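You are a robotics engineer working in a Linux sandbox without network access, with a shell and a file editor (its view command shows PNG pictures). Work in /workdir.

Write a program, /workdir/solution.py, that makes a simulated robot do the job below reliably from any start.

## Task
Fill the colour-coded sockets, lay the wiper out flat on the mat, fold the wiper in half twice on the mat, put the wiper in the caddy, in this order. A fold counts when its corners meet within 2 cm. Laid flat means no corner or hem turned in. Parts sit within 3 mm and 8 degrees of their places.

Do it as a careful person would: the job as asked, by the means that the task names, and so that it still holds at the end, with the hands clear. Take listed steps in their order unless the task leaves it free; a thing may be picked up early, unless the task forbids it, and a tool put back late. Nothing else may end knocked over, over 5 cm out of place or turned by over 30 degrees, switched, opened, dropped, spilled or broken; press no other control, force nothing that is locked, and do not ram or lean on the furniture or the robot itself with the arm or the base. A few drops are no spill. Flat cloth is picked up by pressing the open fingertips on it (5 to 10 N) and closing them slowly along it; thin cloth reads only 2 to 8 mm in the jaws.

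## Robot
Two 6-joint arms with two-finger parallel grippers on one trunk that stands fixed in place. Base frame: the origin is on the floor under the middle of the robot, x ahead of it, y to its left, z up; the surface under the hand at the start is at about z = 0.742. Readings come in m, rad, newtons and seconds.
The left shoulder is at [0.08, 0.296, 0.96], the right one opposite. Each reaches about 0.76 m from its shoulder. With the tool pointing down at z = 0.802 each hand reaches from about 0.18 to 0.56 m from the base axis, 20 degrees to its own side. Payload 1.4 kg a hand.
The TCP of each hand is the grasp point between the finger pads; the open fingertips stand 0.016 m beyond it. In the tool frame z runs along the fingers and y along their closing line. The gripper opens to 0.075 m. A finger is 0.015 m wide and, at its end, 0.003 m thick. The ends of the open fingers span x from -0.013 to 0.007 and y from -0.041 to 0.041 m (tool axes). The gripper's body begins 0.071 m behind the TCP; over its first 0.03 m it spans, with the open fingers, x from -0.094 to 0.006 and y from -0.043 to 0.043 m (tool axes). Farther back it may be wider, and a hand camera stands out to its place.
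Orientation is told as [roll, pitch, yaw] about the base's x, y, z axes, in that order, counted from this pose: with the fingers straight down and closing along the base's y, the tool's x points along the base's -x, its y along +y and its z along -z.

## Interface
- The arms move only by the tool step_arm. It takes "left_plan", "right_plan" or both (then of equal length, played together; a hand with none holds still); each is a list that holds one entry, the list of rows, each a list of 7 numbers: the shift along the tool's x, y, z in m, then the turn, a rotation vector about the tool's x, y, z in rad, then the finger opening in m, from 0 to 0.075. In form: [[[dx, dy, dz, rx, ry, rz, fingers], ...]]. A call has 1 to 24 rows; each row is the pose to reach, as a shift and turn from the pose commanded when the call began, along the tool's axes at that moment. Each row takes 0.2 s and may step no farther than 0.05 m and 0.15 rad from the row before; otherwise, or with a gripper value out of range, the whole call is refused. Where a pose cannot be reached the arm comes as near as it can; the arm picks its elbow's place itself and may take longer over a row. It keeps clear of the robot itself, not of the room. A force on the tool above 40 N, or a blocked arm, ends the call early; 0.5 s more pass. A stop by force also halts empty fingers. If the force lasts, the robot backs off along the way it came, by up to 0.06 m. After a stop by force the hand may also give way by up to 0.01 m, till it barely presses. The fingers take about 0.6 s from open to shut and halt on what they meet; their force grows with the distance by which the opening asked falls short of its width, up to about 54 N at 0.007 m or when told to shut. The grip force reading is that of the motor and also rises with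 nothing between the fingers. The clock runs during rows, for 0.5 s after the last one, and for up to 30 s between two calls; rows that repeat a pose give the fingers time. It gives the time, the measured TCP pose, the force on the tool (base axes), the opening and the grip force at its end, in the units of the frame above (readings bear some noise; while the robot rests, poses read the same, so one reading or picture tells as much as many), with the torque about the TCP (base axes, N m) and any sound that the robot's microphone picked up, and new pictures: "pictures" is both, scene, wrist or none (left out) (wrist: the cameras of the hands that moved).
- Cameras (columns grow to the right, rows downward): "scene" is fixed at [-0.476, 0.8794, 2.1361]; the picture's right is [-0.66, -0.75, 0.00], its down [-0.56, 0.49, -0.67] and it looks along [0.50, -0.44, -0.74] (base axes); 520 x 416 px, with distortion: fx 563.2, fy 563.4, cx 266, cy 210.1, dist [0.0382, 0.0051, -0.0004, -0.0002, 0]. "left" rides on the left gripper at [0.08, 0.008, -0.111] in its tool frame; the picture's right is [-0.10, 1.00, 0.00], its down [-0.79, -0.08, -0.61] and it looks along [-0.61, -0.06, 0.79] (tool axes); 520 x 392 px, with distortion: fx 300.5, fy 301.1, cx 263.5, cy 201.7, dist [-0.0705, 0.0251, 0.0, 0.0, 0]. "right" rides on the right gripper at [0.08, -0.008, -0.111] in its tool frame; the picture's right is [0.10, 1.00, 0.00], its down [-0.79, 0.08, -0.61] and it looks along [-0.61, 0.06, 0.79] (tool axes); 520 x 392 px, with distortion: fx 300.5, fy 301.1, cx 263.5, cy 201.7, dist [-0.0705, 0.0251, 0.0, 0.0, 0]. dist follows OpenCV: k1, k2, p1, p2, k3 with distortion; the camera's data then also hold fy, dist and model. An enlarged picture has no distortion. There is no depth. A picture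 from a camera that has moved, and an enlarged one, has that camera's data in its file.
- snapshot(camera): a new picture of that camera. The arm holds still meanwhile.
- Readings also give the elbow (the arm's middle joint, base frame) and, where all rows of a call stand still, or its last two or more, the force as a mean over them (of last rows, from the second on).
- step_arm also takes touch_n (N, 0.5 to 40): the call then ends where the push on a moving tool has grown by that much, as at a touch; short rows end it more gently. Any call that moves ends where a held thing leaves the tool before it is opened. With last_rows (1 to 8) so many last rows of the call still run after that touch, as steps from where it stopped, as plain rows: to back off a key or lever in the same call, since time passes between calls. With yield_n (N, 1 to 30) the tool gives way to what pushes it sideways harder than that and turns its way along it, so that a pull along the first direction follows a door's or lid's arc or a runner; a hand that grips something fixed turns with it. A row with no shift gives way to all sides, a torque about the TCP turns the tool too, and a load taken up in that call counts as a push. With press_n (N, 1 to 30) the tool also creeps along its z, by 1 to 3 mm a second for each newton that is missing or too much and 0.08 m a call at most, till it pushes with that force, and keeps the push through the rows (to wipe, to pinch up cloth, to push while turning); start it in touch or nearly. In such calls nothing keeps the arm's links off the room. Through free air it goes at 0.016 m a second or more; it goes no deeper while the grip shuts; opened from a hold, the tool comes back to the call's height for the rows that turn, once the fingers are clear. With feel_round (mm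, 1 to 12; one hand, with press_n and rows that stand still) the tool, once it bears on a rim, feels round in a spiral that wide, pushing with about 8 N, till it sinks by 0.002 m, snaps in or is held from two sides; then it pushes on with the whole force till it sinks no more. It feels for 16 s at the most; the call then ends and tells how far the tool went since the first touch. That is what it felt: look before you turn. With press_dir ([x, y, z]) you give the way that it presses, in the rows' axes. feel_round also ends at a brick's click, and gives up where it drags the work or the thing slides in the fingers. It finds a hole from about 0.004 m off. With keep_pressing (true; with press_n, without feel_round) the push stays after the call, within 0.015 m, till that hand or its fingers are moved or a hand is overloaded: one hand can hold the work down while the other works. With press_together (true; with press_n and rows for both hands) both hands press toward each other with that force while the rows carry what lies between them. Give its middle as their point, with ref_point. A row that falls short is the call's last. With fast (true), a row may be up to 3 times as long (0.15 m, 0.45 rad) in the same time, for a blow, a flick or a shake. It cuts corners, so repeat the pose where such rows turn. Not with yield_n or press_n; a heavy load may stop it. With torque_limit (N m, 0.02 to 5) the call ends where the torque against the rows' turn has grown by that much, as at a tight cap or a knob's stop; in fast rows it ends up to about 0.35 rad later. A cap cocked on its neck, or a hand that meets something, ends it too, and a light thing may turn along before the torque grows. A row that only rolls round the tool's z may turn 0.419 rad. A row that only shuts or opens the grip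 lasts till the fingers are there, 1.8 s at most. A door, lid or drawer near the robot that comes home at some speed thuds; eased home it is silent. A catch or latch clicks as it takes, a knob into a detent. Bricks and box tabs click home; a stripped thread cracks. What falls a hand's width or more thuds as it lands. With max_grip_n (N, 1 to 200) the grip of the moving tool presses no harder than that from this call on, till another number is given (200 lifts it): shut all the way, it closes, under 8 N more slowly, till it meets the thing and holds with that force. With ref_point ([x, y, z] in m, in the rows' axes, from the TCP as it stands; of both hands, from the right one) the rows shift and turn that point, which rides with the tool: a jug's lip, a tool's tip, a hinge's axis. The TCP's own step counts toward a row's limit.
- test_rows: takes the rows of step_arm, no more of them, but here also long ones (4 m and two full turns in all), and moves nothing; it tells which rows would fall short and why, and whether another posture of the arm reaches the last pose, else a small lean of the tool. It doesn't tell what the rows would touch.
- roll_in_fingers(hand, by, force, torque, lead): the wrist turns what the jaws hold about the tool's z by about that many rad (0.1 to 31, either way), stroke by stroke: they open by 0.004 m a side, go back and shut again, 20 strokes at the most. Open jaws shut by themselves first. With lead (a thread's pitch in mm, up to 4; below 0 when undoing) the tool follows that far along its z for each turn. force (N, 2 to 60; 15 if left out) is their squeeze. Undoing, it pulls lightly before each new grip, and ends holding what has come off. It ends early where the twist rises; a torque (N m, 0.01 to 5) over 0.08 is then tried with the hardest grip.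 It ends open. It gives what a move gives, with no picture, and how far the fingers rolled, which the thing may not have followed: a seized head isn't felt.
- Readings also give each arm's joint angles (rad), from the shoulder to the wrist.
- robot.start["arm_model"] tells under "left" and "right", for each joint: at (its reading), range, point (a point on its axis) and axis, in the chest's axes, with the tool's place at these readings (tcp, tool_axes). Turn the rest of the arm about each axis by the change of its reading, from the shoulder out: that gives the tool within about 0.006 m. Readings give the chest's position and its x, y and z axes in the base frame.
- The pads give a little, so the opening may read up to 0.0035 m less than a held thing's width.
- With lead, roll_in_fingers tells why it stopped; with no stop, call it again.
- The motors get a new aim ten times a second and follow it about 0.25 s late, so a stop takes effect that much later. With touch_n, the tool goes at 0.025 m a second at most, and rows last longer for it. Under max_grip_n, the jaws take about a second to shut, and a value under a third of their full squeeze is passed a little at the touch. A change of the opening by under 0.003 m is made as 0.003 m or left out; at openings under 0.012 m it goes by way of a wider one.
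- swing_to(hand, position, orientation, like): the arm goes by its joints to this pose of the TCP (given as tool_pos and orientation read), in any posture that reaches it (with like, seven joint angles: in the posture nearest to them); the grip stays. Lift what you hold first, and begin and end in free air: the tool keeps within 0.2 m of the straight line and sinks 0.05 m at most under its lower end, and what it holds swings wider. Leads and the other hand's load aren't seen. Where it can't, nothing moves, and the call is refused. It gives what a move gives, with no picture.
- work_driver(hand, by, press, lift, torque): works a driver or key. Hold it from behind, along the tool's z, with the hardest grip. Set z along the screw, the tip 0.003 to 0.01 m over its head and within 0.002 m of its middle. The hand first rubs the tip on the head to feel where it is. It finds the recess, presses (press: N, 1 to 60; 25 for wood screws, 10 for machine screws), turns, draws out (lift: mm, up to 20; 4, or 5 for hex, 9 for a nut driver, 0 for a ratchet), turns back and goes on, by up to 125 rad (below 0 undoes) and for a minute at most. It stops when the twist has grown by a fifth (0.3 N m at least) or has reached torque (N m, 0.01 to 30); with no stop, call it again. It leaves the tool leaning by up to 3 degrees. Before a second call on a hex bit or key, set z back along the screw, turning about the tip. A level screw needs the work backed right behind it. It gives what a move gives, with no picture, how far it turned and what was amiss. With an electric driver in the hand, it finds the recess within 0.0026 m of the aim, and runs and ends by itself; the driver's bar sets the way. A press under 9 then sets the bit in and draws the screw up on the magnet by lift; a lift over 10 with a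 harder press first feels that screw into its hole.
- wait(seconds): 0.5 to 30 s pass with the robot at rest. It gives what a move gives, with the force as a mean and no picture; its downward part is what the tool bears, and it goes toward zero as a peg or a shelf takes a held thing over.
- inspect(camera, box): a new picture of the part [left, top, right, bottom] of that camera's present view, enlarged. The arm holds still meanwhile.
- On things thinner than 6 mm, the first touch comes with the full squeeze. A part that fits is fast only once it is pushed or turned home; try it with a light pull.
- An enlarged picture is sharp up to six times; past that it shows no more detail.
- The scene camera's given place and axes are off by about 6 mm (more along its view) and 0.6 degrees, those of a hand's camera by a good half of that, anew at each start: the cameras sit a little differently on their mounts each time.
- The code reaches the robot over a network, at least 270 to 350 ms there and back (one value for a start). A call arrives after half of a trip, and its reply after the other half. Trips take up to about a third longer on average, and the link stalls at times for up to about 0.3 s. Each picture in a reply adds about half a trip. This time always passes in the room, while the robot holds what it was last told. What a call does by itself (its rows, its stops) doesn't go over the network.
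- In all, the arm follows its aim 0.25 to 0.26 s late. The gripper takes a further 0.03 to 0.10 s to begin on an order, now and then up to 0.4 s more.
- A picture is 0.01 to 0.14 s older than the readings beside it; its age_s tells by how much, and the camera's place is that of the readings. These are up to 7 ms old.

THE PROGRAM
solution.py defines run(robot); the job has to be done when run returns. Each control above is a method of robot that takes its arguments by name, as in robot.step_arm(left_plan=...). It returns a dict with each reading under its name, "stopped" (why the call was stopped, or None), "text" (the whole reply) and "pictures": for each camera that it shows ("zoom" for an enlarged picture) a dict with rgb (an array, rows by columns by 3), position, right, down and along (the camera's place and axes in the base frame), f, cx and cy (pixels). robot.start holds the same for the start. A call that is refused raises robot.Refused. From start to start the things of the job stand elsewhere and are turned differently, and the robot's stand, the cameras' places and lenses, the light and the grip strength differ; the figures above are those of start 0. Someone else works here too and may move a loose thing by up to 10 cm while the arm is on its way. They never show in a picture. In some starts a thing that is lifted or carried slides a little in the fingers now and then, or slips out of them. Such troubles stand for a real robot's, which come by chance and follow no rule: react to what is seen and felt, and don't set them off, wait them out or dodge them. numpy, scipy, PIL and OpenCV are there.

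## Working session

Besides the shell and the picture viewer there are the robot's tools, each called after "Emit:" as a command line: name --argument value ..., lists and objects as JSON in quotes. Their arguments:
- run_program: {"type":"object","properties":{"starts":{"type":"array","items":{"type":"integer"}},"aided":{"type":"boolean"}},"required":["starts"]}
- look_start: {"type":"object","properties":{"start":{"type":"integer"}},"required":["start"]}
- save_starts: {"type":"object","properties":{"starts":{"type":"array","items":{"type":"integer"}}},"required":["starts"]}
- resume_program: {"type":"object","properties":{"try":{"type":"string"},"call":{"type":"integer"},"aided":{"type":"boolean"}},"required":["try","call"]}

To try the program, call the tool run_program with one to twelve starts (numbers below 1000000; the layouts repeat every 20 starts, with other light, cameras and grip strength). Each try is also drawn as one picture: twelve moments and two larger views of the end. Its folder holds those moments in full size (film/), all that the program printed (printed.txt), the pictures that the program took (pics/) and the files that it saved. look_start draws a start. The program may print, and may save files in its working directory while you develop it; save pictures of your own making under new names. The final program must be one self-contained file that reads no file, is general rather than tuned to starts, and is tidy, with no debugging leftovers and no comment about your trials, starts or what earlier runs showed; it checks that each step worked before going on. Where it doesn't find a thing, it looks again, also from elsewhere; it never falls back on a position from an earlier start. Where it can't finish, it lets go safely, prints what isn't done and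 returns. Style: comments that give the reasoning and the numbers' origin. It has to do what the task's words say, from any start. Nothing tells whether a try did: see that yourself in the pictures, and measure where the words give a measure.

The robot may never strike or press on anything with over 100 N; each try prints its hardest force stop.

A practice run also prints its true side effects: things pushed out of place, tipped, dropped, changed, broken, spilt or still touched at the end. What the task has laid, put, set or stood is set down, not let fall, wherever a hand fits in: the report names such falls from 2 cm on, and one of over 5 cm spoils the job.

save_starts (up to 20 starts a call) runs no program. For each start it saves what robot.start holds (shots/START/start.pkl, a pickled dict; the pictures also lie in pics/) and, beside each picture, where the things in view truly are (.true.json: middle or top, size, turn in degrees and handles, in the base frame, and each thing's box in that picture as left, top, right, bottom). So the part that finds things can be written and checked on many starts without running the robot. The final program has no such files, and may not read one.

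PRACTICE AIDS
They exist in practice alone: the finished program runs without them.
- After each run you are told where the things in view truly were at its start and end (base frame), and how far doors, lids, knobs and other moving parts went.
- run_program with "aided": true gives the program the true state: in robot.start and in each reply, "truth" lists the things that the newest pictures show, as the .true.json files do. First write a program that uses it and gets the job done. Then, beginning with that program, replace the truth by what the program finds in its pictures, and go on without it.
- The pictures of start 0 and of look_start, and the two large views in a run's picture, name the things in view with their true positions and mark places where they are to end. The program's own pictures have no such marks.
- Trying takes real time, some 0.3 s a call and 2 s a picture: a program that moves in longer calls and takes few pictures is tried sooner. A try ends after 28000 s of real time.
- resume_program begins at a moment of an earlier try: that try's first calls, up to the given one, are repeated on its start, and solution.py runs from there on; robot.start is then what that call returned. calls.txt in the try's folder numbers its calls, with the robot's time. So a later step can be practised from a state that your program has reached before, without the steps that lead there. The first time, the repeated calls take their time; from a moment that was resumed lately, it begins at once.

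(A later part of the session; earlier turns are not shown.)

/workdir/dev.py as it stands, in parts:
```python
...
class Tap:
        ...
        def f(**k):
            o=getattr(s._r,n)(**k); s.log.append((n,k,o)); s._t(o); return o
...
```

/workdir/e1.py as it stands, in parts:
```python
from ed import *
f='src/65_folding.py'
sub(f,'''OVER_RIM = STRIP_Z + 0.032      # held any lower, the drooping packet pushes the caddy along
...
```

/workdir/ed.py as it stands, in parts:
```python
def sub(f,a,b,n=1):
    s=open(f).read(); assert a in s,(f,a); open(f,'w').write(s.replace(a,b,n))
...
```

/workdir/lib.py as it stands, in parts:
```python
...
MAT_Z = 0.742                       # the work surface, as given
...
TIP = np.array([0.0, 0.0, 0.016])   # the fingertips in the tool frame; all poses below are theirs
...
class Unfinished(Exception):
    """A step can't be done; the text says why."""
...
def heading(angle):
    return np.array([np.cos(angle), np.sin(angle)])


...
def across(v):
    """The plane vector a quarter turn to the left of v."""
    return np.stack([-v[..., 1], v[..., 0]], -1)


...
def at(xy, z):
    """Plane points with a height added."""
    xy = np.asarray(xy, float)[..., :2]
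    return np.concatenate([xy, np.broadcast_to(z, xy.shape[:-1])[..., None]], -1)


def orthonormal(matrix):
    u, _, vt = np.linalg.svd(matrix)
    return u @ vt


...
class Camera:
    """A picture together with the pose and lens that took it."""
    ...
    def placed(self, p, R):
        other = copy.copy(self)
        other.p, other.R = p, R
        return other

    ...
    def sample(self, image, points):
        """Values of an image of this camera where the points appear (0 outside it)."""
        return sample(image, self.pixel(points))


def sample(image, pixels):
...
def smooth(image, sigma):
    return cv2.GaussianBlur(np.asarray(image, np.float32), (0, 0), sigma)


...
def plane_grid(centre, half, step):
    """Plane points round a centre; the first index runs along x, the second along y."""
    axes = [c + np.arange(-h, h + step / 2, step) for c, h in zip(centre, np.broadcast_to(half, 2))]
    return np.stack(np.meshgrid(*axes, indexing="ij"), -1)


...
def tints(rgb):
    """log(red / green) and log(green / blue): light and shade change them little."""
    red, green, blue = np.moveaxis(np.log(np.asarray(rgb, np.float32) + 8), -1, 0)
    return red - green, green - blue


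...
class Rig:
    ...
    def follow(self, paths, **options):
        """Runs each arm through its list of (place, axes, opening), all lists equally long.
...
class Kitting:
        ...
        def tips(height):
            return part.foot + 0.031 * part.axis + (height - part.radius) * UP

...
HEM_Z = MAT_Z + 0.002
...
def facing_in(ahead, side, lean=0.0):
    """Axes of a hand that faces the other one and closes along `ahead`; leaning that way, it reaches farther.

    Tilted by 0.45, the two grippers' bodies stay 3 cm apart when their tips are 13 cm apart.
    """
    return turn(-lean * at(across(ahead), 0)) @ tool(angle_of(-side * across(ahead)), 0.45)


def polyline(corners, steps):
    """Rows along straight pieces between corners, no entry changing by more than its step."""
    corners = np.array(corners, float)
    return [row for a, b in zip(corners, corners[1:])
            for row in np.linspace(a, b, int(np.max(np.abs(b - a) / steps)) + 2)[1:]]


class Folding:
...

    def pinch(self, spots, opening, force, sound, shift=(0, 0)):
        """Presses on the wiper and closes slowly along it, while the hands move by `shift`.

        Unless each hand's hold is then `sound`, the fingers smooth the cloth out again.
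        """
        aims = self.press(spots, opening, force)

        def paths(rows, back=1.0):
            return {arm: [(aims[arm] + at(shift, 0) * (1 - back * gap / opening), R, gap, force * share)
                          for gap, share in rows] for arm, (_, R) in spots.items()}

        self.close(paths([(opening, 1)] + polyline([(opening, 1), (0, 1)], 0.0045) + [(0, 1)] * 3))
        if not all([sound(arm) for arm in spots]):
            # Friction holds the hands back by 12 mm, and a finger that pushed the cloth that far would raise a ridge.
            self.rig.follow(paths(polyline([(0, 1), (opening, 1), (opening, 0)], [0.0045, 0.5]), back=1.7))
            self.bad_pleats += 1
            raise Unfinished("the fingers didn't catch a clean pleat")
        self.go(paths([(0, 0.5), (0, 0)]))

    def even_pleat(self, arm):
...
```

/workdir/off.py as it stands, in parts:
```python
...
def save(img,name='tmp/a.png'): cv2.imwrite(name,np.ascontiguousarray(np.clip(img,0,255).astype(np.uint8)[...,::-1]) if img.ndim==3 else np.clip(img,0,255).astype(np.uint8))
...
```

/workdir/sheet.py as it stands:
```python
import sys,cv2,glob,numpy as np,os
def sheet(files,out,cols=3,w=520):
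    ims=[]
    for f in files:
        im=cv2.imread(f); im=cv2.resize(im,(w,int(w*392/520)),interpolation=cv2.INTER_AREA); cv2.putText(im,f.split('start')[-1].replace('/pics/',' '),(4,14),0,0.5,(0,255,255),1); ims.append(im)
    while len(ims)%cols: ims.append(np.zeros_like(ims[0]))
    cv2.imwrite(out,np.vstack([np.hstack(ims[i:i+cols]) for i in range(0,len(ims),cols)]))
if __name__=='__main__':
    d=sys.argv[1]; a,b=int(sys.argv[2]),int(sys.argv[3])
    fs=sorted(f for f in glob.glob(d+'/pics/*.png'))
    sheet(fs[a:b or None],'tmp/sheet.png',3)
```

View /workdir/runs/197_start136/steps.png

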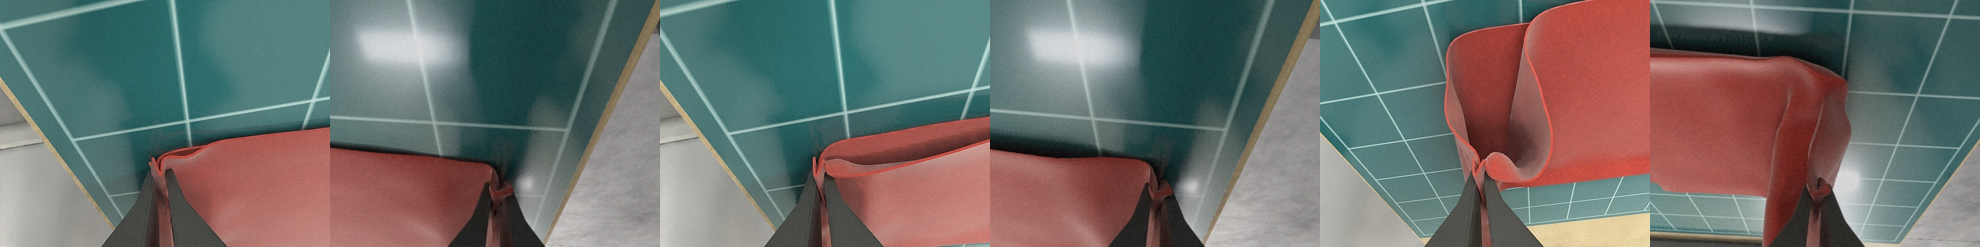

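```bash
cd /workdir && cat src/60_wiper.py | sed -n 75,124p; cat src/15_vision.py | sed -n 1,60p; cat > r3.py <<'E'
import numpy as np,pickle,json
from PIL import Image
from scipy.spatial.transform import Rotation
def run(robot):
    rows=pickle.load(open('/workdir/tmp/rows.pkl','rb')); ims=[]; A=('left','right')
    def M(r):
        T=np.eye(4); T[:3,:3]=Rotation.from_rotvec(r[3:6]).as_matrix(); T[:3,3]=r[:3]; return T
    cur={a:np.eye(4) for a in A}; P={}; base={a:np.eye(4) for a in A}
    for name in('close','unload','swing'):
        P[name]={a:[(base[a]@M(r),r[6]) for r in rows[name][a]] for a in A}; base={a:P[name][a][-1][0] for a in A}
    def go(path):
        K={}
        for a in A:
            K[a+'_plan']=[[[*map(float,(D:=np.linalg.inv(cur[a])@T)[:3,3]),*map(float,Rotation.from_matrix(D[:3,:3]).as_rotvec()),float(g)] for T,g in path[a]]]; cur[a]=path[a][-1][0]
        o=robot.step_arm(**K,pictures='none'); print(o['stopped'],o['left_tool_pos'],o['left_finger_gap'],o['right_finger_gap'],end=' | ')
    def snap():
        ims.append(np.asarray(robot.snapshot(camera='left')['pictures']['left']['rgb'])[20:230,150:460])
    go(P['close']); go(P['unload']); snap()
    go({a:P['swing'][a][:2] for a in A}); snap()
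    go({a:P['swing'][a][2:4] for a in A}); snap()
    go({a:P['swing'][a][2::-1]+P['unload'][a][::-1]+P['close'][a][-1:]*2 for a in A}); snap()
    path={}
    for a in A:
        s=rows['close'][a][-1,:3]; T0=P['close'][a][-1][0]; path[a]=[]
        for g in np.linspace(0,0.04,10)[1:]:
            T=T0.copy(); T[:3,3]-=1.7*s*g/0.04; path[a].append((T,g))
        for U,_ in P['unload'][a]+P['swing'][a][:3]:
            U=U.copy(); U[:3,3]-=1.7*s; path[a].append((U,0.04))
    go(path); snap(); robot.inspect(camera='scene',box=[0,0,520,416])
    Image.fromarray(np.hstack(ims)).save('steps.png')
E
cp r3.py solution.py
```

```text
    def depths(self, points):
        """How far points lie inside each side."""
        inward = across(unit(np.roll(self.corners, -1, 0) - self.corners))
        return ((points[..., None, :] - self.corners) * inward).sum(-1)

    def fit_sides(self, scale):
        depths, lines = self.depths(self.hem), []
        for i, (a, b) in enumerate(zip(self.corners, np.roll(self.corners, -1, 0))):
            mine = depths.argmin(1) == i
            share, depth = (self.hem[mine] - a) @ (b - a) / dist(a, b) ** 2, depths[mine, i]
            ends = least_squares(lambda e: np.r_[e[0] + share * (e[1] - e[0]) - depth, 0.3 * e], [0, 0],
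                                 loss="soft_l1", f_scale=scale, x_scale=0.01).x
            lines.append(np.cross(*at([a, b] + ends[:, None] * across(unit(b - a)), 1.0)))
        crossings = np.cross(np.roll(lines, 1, 0), lines)
        self.corners = crossings[:, :2] / crossings[:, 2:]

    def facing(self, ahead):
        """Orders the corners near left, near right, far right, far left, looking about along `ahead`."""
        first = np.argmax(unit(self.corners - np.roll(self.corners, 1, 0)) @ -ahead)
        self.corners = near_left, near_right, far_right, far_left = np.roll(self.corners, -first, 0)
        along, aside = far_left + far_right - near_left - near_right, near_left + far_left - near_right - far_right
        self.size = np.array([dist(along, 0), dist(aside, 0)]) / 2
        self.ahead = unit(unit(along) - across(unit(aside)))
        self.left = across(self.ahead)
        return self

    def flaw(self):
        """How far the hem strays from the figure, and how much of each corner is missing."""
        return np.abs(self.depths(self.hem).min(1)).max(), dist(self.points[:, None], self.corners).min(0)

    def folds(self):
        """How often the wiper is folded, going by its size; None if it lies askew or crumpled."""
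        stray, missing = self.flaw()
        for folds, size in enumerate((WIPER, WIPER * [0.5, 1], WIPER / 2)):
            if np.all(np.abs(self.size - size) < 0.016) and stray < 0.03 and missing.max() < 0.03:
                return folds
        return None

    def agrees(self, camera):
        """Whether a later picture still shows the wiper here, to within 8 mm."""
        grid, z = plane_grid(self.centre, 0.3, 0.004), self.z
        seen, red = red_on_plane([camera], at(grid, z))
        seen &= dist(grid, camera.p[:2]) < 1.2 * (camera.p[2] - z)
        depth = self.depths(grid).min(-1)
        # Folds stand up to 22 mm high, and so hide more of the mat than they lie on.
        raised = self.depths(camera.on_plane(camera.pixel(at(grid, z)), z + 0.022)).min(-1)
        # Where it catches the light it is paler, yet still redder than the table or the mat.
        pale = camera.sample(tints(smooth(camera.rgb, 0.7))[0], at(grid, z)) > 0.25
        wrong = seen & np.where(red, np.maximum(depth, raised) < -0.008, ~pale & (depth > 0.008)) & (depth > -0.04)
        return wrong.sum() < 40


# ---------------------------------------------------------------------------------------------
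# Colours and edges
# ---------------------------------------------------------------------------------------------

TABLE_TINTS = np.array([0.11, 0.21])        # the wooden top, in light that shows the caddy as grey


def tints(rgb):
    """log(red / green) and log(green / blue): light and shade change them little."""
    red, green, blue = np.moveaxis(np.log(np.asarray(rgb, np.float32) + 8), -1, 0)
    return red - green, green - blue


def colour_cast(rgb):
    """By how much the table's tints in a picture are off; None if too little of it shows well lit."""
    off = np.stack(tints(smooth(rgb, 1)[::4, ::4]), -1) - TABLE_TINTS
    table = (np.abs(off) < [0.15, 0.13]).all(-1) & (rgb[::4, ::4, 0] > 90) & (rgb[::4, ::4, 0] < 245)
    return np.median(off[table], 0) if table.mean() > 0.04 else None


def without_cast(rgb, cast):
    return np.clip((rgb + 8.0) * np.exp([-cast[0], 0, cast[1]]) - 7.5, 0, 255).astype(np.uint8)


def colour_masks(rgb):
    """Where a picture shows each of the five colours of the code.

    Their tints are about: red (1, 0.3), green (-0.5, 0.6), blue (-0.3, -0.4), yellow (0.3, 1),
    brown (0.27, 0.48).  Brown lies so near the table's that it is judged against it.
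    """
    a, b = tints(smooth(rgb, 0.7))
    warmer = 0.5 * (a - TABLE_TINTS[0]) + 0.87 * (b - TABLE_TINTS[1])
    yellow = (b > 0.48) & (a > 0.05) & (b - a > 0.3)
    return {"red": (a > 0.5) & (a > b), "green": (a < -0.08) & (b > 0.25), "blue": b < -0.17, "yellow": yellow,
            "brown": (warmer > 0.1) & (b <= 0.6) & (a > 0.35 * b) & (a < 1.1 * b)}


def shades(camera):
    """Brightness and tints, scaled so that distances between them say how unlike two colours look."""
    if not hasattr(camera, "shades"):
        rgb = smooth(camera.rgb, 0.8)
        camera.shades = np.stack([0.7 * np.log(rgb.mean(-1) + 8), *tints(rgb)], -1)
    return camera.shades


def edge_profile(camera, pixels, normals, reach):
    """How sharply the colour changes along each normal, at half-pixel steps within `reach`."""
    steps = np.arange(-reach - 1, reach + 1.01, 0.5)
    spots = pixels[:, None] + steps[:, None] * normals[:, None]
    colours = sample(shades(camera), spots)
    seen = sample(camera.clear, spots) > 0.99
    change = np.linalg.norm(colours[:, 4:] - colours[:, :-4], axis=-1)
    return steps[2:-2], change * (seen[:, 4:] & seen[:, :-4])


def fit_edges(camera, model, guess, spread, reaches):
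    """Fits a wire model to the edges in a picture.
```

Emit:
resume_program --try "194_start136" --call 259

```text
start 136: the program ran to its end; ended at 417 s after 12 calls; force stops 0; side effects: shift cloth is still touched; picture: runs/198_start136/film.png
truly, at the start (base frame, m): oil dropper middle [0.355, 0.349, 0.782], turned -24.0 degrees; tip brush middle [0.338, 0.209, 0.776], turned -52.0 degrees; green gauge middle [0.349, 0.287, 0.773], turned 39.0 degrees; red gauge middle [0.325, 0.49, 0.773], turned -51.0 degrees; wax stick middle [0.395, 0.424, 0.771], turned 179.0 degrees; wiper middle [0.516, -0.388, 0.742], its own corners [[0.324, -0.298, 0.742], [0.384, -0.558, 0.742], [0.713, -0.482, 0.741], [0.646, -0.212, 0.743]], 99% lying open; mat top [0.52, -0.07, 0.742], turned -90.0 degrees; caddy top [0.588, 0.275, 0.744], turned -90.0 degrees; caddy middle [0.56, 0.275, 0.752], turned -90.0 degrees
truly, at the end (base frame, m): oil dropper middle [0.428, 0.354, 0.786], turned 15.0 degrees; tip brush middle [0.428, 0.314, 0.78], turned -33.0 degrees; green gauge middle [0.427, 0.275, 0.776], turned 25.0 degrees; red gauge middle [0.428, 0.234, 0.776], turned -23.0 degrees; wax stick middle [0.428, 0.194, 0.774], turned 174.0 degrees; wiper middle [0.402, -0.057, 0.745], its own corners [[0.276, 0.006, 0.72], [0.531, 0.031, 0.743], [0.536, 0.032, 0.744], [0.296, 0.015, 0.776]], 49% lying open; mat top [0.52, -0.07, 0.742], turned -90.0 degrees; caddy top [0.588, 0.275, 0.744], turned -90.0 degrees; caddy middle [0.56, 0.275, 0.752], turned -90.0 degrees
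None [0.3303, 0.0062, 0.7602] 0.0061 0.0065 | None [0.3377, -0.0005, 0.764] 0.0038 0.0061 | None [0.3433, 0.0033, 0.7797] 0.0038 0.0061 | None [0.3548, 0.0025, 0.7988] 0.0038 0.0061 | None [0.3407, 0.0029, 0.7614] 0.0038 0.0061 | None [0.3149, 0.0068, 0.7912] 0.04 0.0401 |
```

Emit:
resume_program --try "194_start136" --call 259

```text
start 136: the program ran to its end; ended at 417 s after 12 calls; force stops 0; side effects: none; picture: runs/199_start136/film.png
truly, at the start (base frame, m): oil dropper middle [0.355, 0.349, 0.782], turned -24.0 degrees; tip brush middle [0.338, 0.209, 0.776], turned -52.0 degrees; green gauge middle [0.349, 0.287, 0.773], turned 39.0 degrees; red gauge middle [0.325, 0.49, 0.773], turned -51.0 degrees; wax stick middle [0.395, 0.424, 0.771], turned 179.0 degrees; wiper middle [0.516, -0.388, 0.742], its own corners [[0.324, -0.298, 0.742], [0.384, -0.558, 0.742], [0.713, -0.482, 0.741], [0.646, -0.212, 0.743]], 99% lying open; mat top [0.52, -0.07, 0.742], turned -90.0 degrees; caddy top [0.588, 0.275, 0.744], turned -90.0 degrees; caddy middle [0.56, 0.275, 0.752], turned -90.0 degrees
truly, at the end (base frame, m): oil dropper middle [0.428, 0.354, 0.786], turned 15.0 degrees; tip brush middle [0.428, 0.314, 0.78], turned -33.0 degrees; green gauge middle [0.427, 0.275, 0.776], turned 25.0 degrees; red gauge middle [0.428, 0.234, 0.776], turned -23.0 degrees; wax stick middle [0.428, 0.194, 0.774], turned 174.0 degrees; wiper middle [0.404, -0.054, 0.746], its own corners [[0.291, 0.012, 0.744], [0.529, 0.037, 0.743], [0.532, 0.04, 0.744], [0.288, 0.018, 0.749]], 47% lying open; mat top [0.52, -0.07, 0.742], turned -90.0 degrees; caddy top [0.588, 0.275, 0.744], turned -90.0 degrees; caddy middle [0.56, 0.275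, 0.752], turned -90.0 degrees
None [0.3303, 0.0062, 0.7602] 0.0061 0.0065 | None [0.3377, -0.0005, 0.764] 0.0038 0.0061 | None [0.3431, 0.003, 0.7794] 0.0038 0.0061 | None [0.3548, 0.0024, 0.7986] 0.0038 0.0061 | None [0.3412, 0.0032, 0.7612] 0.0038 0.004 | None [0.315, 0.0062, 0.7914] 0.0398 0.04 |
```

Emit:
resume_program --try "194_start136" --call 259

```text
start 136: the program ran to its end; ended at 417 s after 12 calls; force stops 0; side effects: none; picture: runs/200_start136/film.png
truly, at the start (base frame, m): oil dropper middle [0.355, 0.349, 0.782], turned -24.0 degrees; tip brush middle [0.338, 0.209, 0.776], turned -52.0 degrees; green gauge middle [0.349, 0.287, 0.773], turned 39.0 degrees; red gauge middle [0.325, 0.49, 0.773], turned -51.0 degrees; wax stick middle [0.395, 0.424, 0.771], turned 179.0 degrees; wiper middle [0.516, -0.388, 0.742], its own corners [[0.324, -0.298, 0.742], [0.384, -0.558, 0.742], [0.713, -0.482, 0.741], [0.646, -0.212, 0.743]], 99% lying open; mat top [0.52, -0.07, 0.742], turned -90.0 degrees; caddy top [0.588, 0.275, 0.744], turned -90.0 degrees; caddy middle [0.56, 0.275, 0.752], turned -90.0 degrees
truly, at the end (base frame, m): oil dropper middle [0.428, 0.354, 0.786], turned 15.0 degrees; tip brush middle [0.428, 0.314, 0.78], turned -33.0 degrees; green gauge middle [0.427, 0.275, 0.776], turned 25.0 degrees; red gauge middle [0.428, 0.234, 0.776], turned -23.0 degrees; wax stick middle [0.428, 0.194, 0.774], turned 174.0 degrees; wiper middle [0.404, -0.054, 0.746], its own corners [[0.291, 0.012, 0.744], [0.529, 0.037, 0.743], [0.532, 0.04, 0.744], [0.288, 0.018, 0.749]], 47% lying open; mat top [0.52, -0.07, 0.742], turned -90.0 degrees; caddy top [0.588, 0.275, 0.744], turned -90.0 degrees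; caddy middle [0.56, 0.275, 0.752], turned -90.0 degrees
None [0.3303, 0.0062, 0.7602] 0.0061 0.0065 | None [0.3377, -0.0005, 0.764] 0.0038 0.0061 | None [0.3431, 0.003, 0.7794] 0.0038 0.0061 | None [0.3548, 0.0024, 0.7986] 0.0038 0.0061 | None [0.3412, 0.0032, 0.7612] 0.0038 0.004 | None [0.315, 0.0062, 0.7914] 0.0398 0.04 |
```

```bash
cd /workdir && python - <<'E'
from PIL import Image
import glob,numpy as np
fs=sorted(glob.glob('runs/19[89]_start136/steps.png')+glob.glob('runs/20*_start136/steps.png')); print(fs)
Image.fromarray(np.vstack([np.asarray(Image.open(f)) for f in fs])).save('tmp/s.png')
E
```

```text
['runs/198_start136/steps.png', 'runs/199_start136/steps.png', 'runs/200_start136/steps.png']
```

View /workdir/tmp/s.png

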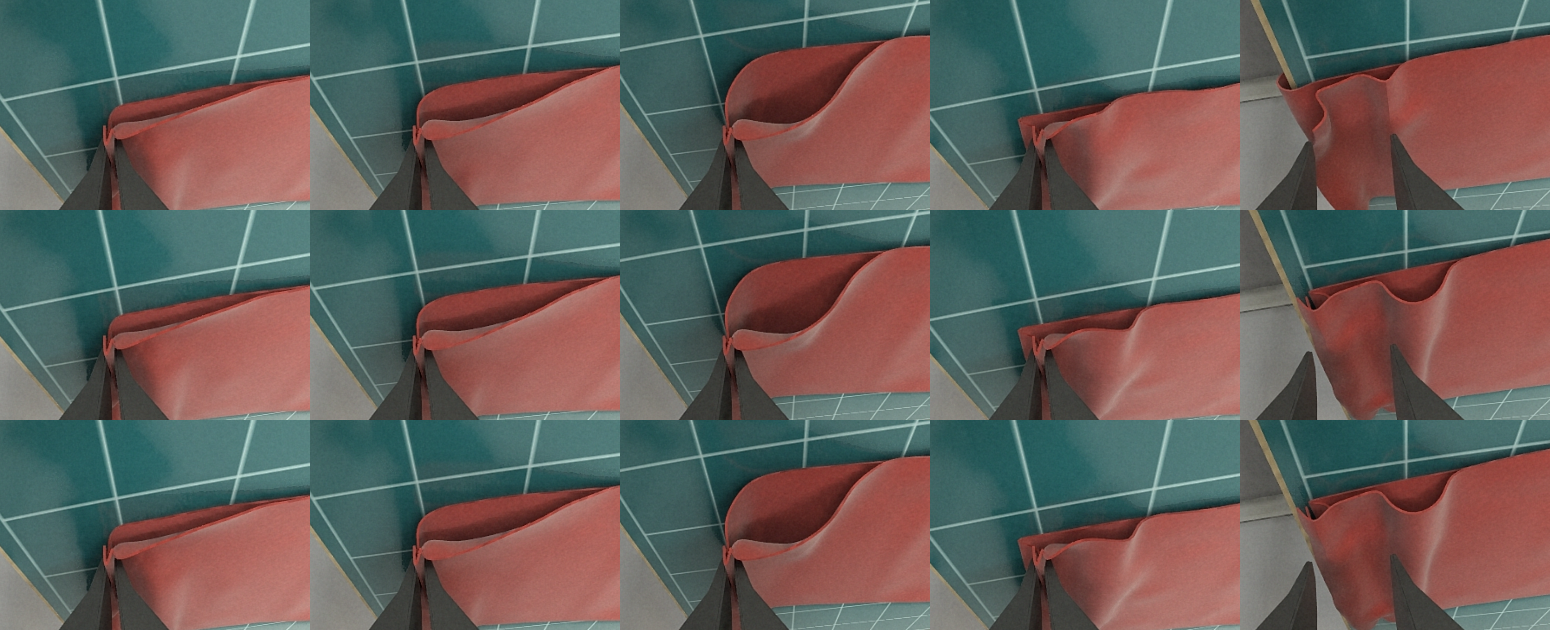

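```bash
cd /workdir && cp tmp/final_v3.py solution.py; python - <<'E'
from sheet import sheet
p='runs/194_start136/pics/'
sheet([p+f for f in ('395_left.png','404_left.png','416_left.png','421_left.png','433_left.png','438_left.png')],'tmp/s.png',3,640)
E
sed -n 1,50p src/60_wiper.py
```

```text
# ---------------------------------------------------------------------------------------------
# The wiper, as the cameras show it
# ---------------------------------------------------------------------------------------------

WIPER = np.array([0.338, 0.278])        # its sides, measured in pictures
HEM_Z = MAT_Z + 0.002
PACKET_Z = MAT_Z + 0.005


def red_on_plane(cameras, points):
    """Which of the points the cameras see, and which of those as red."""
    seen = red = 0
    for camera in cameras:
        pixels = camera.pixel(points)
        # Glancing views blur the hem, so they count for less.
        weight = (sample(camera.clear, pixels) > 0.99) * (camera.p[2] - MAT_Z) / dist(points, camera.p) ** 3
        seen, red = seen + weight, red + weight * sample(colour_masks(camera.rgb)["red"], pixels)
    return seen > 0, red > 0.5 * seen


def corner_seen(camera, near, outward):
    """Where a picture shows a corner of the wiper that was within 4 cm of `near`."""
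    grid = plane_grid(near, 0.05, 0.001)
    points = grid[opened(red_on_plane([camera], at(grid, HEM_Z))[1], 1)]
    if len(points) < 30:
        raise Unfinished("the wiper's end has been drawn away")
    return points[np.argsort(points @ outward)[-10:]].mean(0) + 0.002 * outward


def edge_seen(camera, near, outward):
    """Where a picture from straight above shows an edge of the packet that was within 2 cm of `near`."""
    steps = plane_grid([0, 0], [0.025, 0.01], 0.0005)
    seen, red = red_on_plane([camera], at(near + steps @ [outward, across(outward)], PACKET_Z))
    if not 0.1 < red.mean() < 0.9 or seen.mean() < 0.95:
        raise Unfinished("the wiper's edge doesn't show")
    return near + 0.05 * (red.mean() - 0.5) * outward


def top_hem_seen(camera, near, inward, reach):
    """Where a picture from straight above shows the packet's top hem: at the innermost step from shade to red."""
    steps = plane_grid([reach / 2 - 0.007, 0], [reach / 2 + 0.007, 0.003], 0.0005)
    colours = camera.sample(camera.rgb, at(near + steps @ [inward, across(inward)], MAT_Z + 0.014)).mean(1)
    rise = np.log((colours[4:, 0] + 8) / (colours[:-4, 0] + 8)) * (tints(colours[4:])[0] > 0.25)
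    # Within 2 mm, a wrinkle brightens the cloth by 0.08 at most, and a hem by 0.2 or more.
    peaks = (rise > 0.15) & (rise == ndimage.maximum_filter1d(rise, 7))
    return near + max(steps[2:-2, 0, 0][peaks], default=0.0) * inward
```

View /workdir/tmp/s.png

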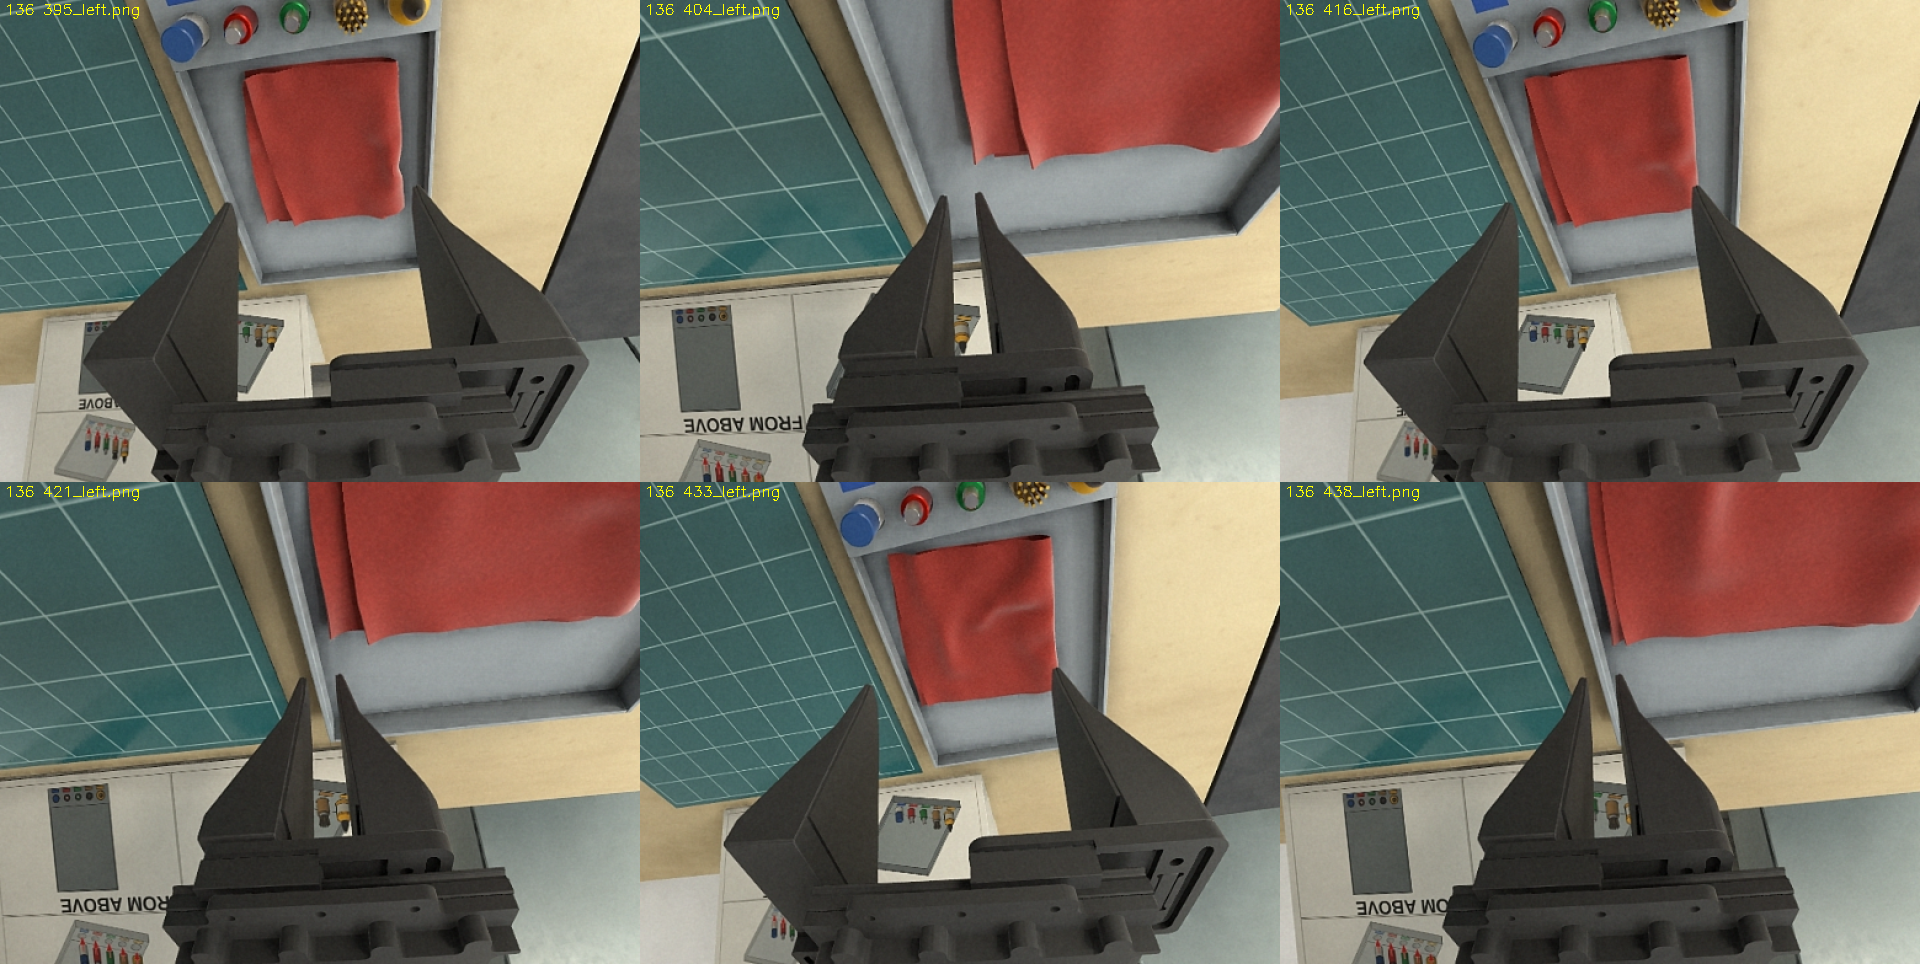

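```bash
cd /workdir && PYTHONPATH=. python - <<'E'
from ed import sub
F='src/65_folding.py'
sub(F,'''    def pinch(self, spots, opening, force, sound, shift=(0, 0)):
        """Presses on the wiper and closes slowly along it, while the hands move by `shift`.

        Unless each hand's hold is then `sound`, the fingers smooth the cloth out again.
        """
''','''    def pinch(self, spots, opening, force, sound, shift=(0, 0), spoilt=lambda: False):
        """Presses on the wiper and closes slowly along it, while the hands move by `shift`.

        If a hold isn't `sound`, or the pleat shows `spoilt` once the push is off, the fingers smooth it out again.
        """
''')
sub(F,'''        if not all([sound(arm) for arm in spots]):
            # Friction holds the hands back by 12 mm, and a finger that pushed the cloth that far would raise a ridge.
            self.rig.follow(paths(polyline([(0, 1), (opening, 1), (opening, 0)], [0.0045, 0.5]), back=1.7))
            self.bad_pleats += 1
            raise Unfinished("the fingers didn't catch a clean pleat")
        self.go(paths([(0, 0.5), (0, 0)]))
''','''        if all([sound(arm) for arm in spots]):
            self.go(paths([(0, 0.5), (0, 0)]))
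            if not spoilt():
                return
            self.go(paths([(0, 0.5), (0, 1)]))
        # Friction holds the hands back by 12 mm, and a finger that pushed the cloth that far would raise a ridge.
        self.rig.follow(paths(polyline([(0, 1), (opening, 1), (opening, 0)], [0.0045, 0.5]), back=1.7))
        self.bad_pleats += 1
        raise Unfinished("the fingers didn't catch a clean pleat")
''')
W='src/60_wiper.py'
sub(W,'''    return near + max(steps[2:-2, 0, 0][peaks], default=0.0) * inward
''','''    return near + max(steps[2:-2, 0, 0][peaks], default=0.0) * inward


def gape_seen(camera, tips, ahead):
    """How wide a slanting view from the left shows the strip's open side gaping, 2 to 4 cm ahead of the fingers."""
    steps = plane_grid([0.03, 0.005], [0.01, 0.035], 0.0005)[:, ::-1]
    colours = camera.sample(smooth(camera.rgb, 0.5), at(tips[:2] + steps @ [ahead, across(ahead)], HEM_Z))
    hem = (tints(colours)[0] > 0.5).argmax(1)[:, None]
    inside = (np.arange(4, steps.shape[1]) - hem) * 0.0005
    # The lower layer lies in the upper one's shade, so the upper hem shows as a step up in brightness.
    rise = np.log((colours[:, 4:, 0] + 8) / (colours[:, :-4, 0] + 8))
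    return np.median(np.where((rise > 0.15) & (inside < 0.03), inside, 0).max(1))
''')
E
./mk.sh cdev.py c2.py; sed -n 1,60p src/10_geometry.py | grep -n "def plane_grid" -A8; grep -n "def plane_grid" -A8 src/10_geometry.py; grep -n "class Camera" -A30 src/10_geometry.py; cat > x23.py <<'E'
import glob,json,numpy as np,sys
from PIL import Image
from lib import *
MP=np.array([0.08,0.008,-0.111])-TIP
MR=orthonormal(np.array([[-0.10,1,0],[-0.79,-0.08,-0.61],[-0.61,-0.06,0.79]]).T)
def cam(f,side=1):
    j=json.load(open(f[:-4]+'.json')); j['rgb']=np.asarray(Image.open(f).convert('RGB'))
    c=Camera(j); R=facing_in(heading(0),1,0.05); p=np.array([0,0,MAT_Z+0.007])
    if 'zoom' in f: pass
    return c.placed(p+R@MP,R@MR),p
def gape(f):
    c,p=cam(f); return gape_seen(c,p,heading(0))*1e3
if __name__=='__main__':
    for d,ks in (('195',(0,)),('196',(0,2)),('197',(0,2)),('198',(0,)),('199',(0,))):
        fs=sorted(f for f in glob.glob(f'runs/{d}_start136/pics/*.png') if not f.split('/')[-1].startswith('000'))
        print(d,[(fs[k].split('/')[-1],round(gape(fs[k]),1)) for k in ks])
    out=[]
    for d in sorted(glob.glob('runs/19[124]_*')+glob.glob('runs/188_*')):
        fs=sorted(glob.glob(d+'/pics/*.png'))
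        P=[a for a,b in zip(fs,fs[1:]) if a.endswith('left.png') and b.endswith('right.png') and int(b.split('/')[-1][:3])==int(a.split('/')[-1][:3])+1]
        out.append(round(gape(P[1]),1))
    print('single layer, first fold',out)
E
python x23.py
```

```text
174:def plane_grid(centre, half, step):
175-    """Plane points round a centre; the first index runs along x, the second along y."""
176-    axes = [c + np.arange(-h, h + step / 2, step) for c, h in zip(centre, np.broadcast_to(half, 2))]
177-    return np.stack(np.meshgrid(*axes, indexing="ij"), -1)
99:class Camera:
100-    """A picture together with the pose and lens that took it."""
101-
102-    def __init__(self, picture):
103-        self.rgb = picture["rgb"]
104-        self.p = np.array(picture["position"], float)
105-        self.R = orthonormal(np.stack([picture["right"], picture["down"], picture["along"]], 1))
106-        self.f = picture["f"]
107-        self.K = np.array([[self.f, 0, picture["cx"]], [0, picture.get("fy", self.f), picture["cy"]], [0, 0, 1.0]])
108-        self.lens = np.array(picture.get("dist", np.zeros(5)), float)
109-        self.clear = np.ones(self.rgb.shape[:2], bool)      # the pixels that the robot doesn't hide
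110-
111-    def placed(self, p, R):
112-        other = copy.copy(self)
113-        other.p, other.R = p, R
114-        return other
115-
116-    def nudged(self, step):
117-        """Shifted by step[:3] and turned by step[3:] about its own place, in base axes."""
118-        return self.placed(self.p + step[:3], turn(step[3:6]) @ self.R)
119-
120-    def pixel(self, points):
121-        q = (np.asarray(points, float) - self.p) @ self.R
122-        depth = np.maximum(q[..., 2], 1e-4)
123-        x, y = q[..., 0] / depth, q[..., 1] / depth
124-        r2 = np.minimum(x * x + y * y, 3.0)     # the lens polynomial means nothing far outside
125-        k1, k2, p1, p2, k3 = self.lens
126-        gain = 1 + r2 * (k1 + r2 * (k2 + r2 * k3))
127-        xd = x * gain + 2 * p1 * x * y + p2 * (r2 + 2 * x * x)
128-        yd = y * gain + p1 * (r2 + 2 * y * y) + 2 * p2 * x * y
129-        return np.stack([self.K[0, 0] * xd + self.K[0, 2], self.K[1, 1] * yd + self.K[1, 2]], -1)
195 [('305_zoom.png', np.float64(9.0))]
196 [('303_zoom.png', np.float64(2.0)), ('306_zoom.png', np.float64(2.0))]
197 [('303_zoom.png', np.float64(2.0)), ('306_zoom.png', np.float64(27.5))]
198 [('304_left.png', np.float64(15.0))]
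199 [('304_left.png', np.float64(15.0))]
single layer, first fold [np.float64(0.5), np.float64(2.0), np.float64(0.0), np.float64(2.0), np.float64(2.5), np.float64(2.5), np.float64(0.0), np.float64(2.0), np.float64(2.5), np.float64(0.0), np.float64(2.0), np.float64(3.0), np.float64(2.0), np.float64(2.0), np.float64(2.5), np.float64(2.5), np.float64(1.5), np.float64(2.0), np.float64(2.0), np.float64(2.0), np.float64(2.0), np.float64(2.0), np.float64(2.5), np.float64(2.0), np.float64(2.5), np.float64(2.0), np.float64(2.5), np.float64(2.0), np.float64(2.5), np.float64(2.5), np.float64(2.0), np.float64(2.5), np.float64(2.5), np.float64(2.0), np.float64(2.5), np.float64(2.5), np.float64(2.5), np.float64(1.5), np.float64(2.5), np.float64(2.0), np.float64(2.0), np.float64(2.5), np.float64(2.5), np.float64(2.0), np.float64(2.5), np.float64(2.5), np.float64(2.5), np.float64(2.0)]
```

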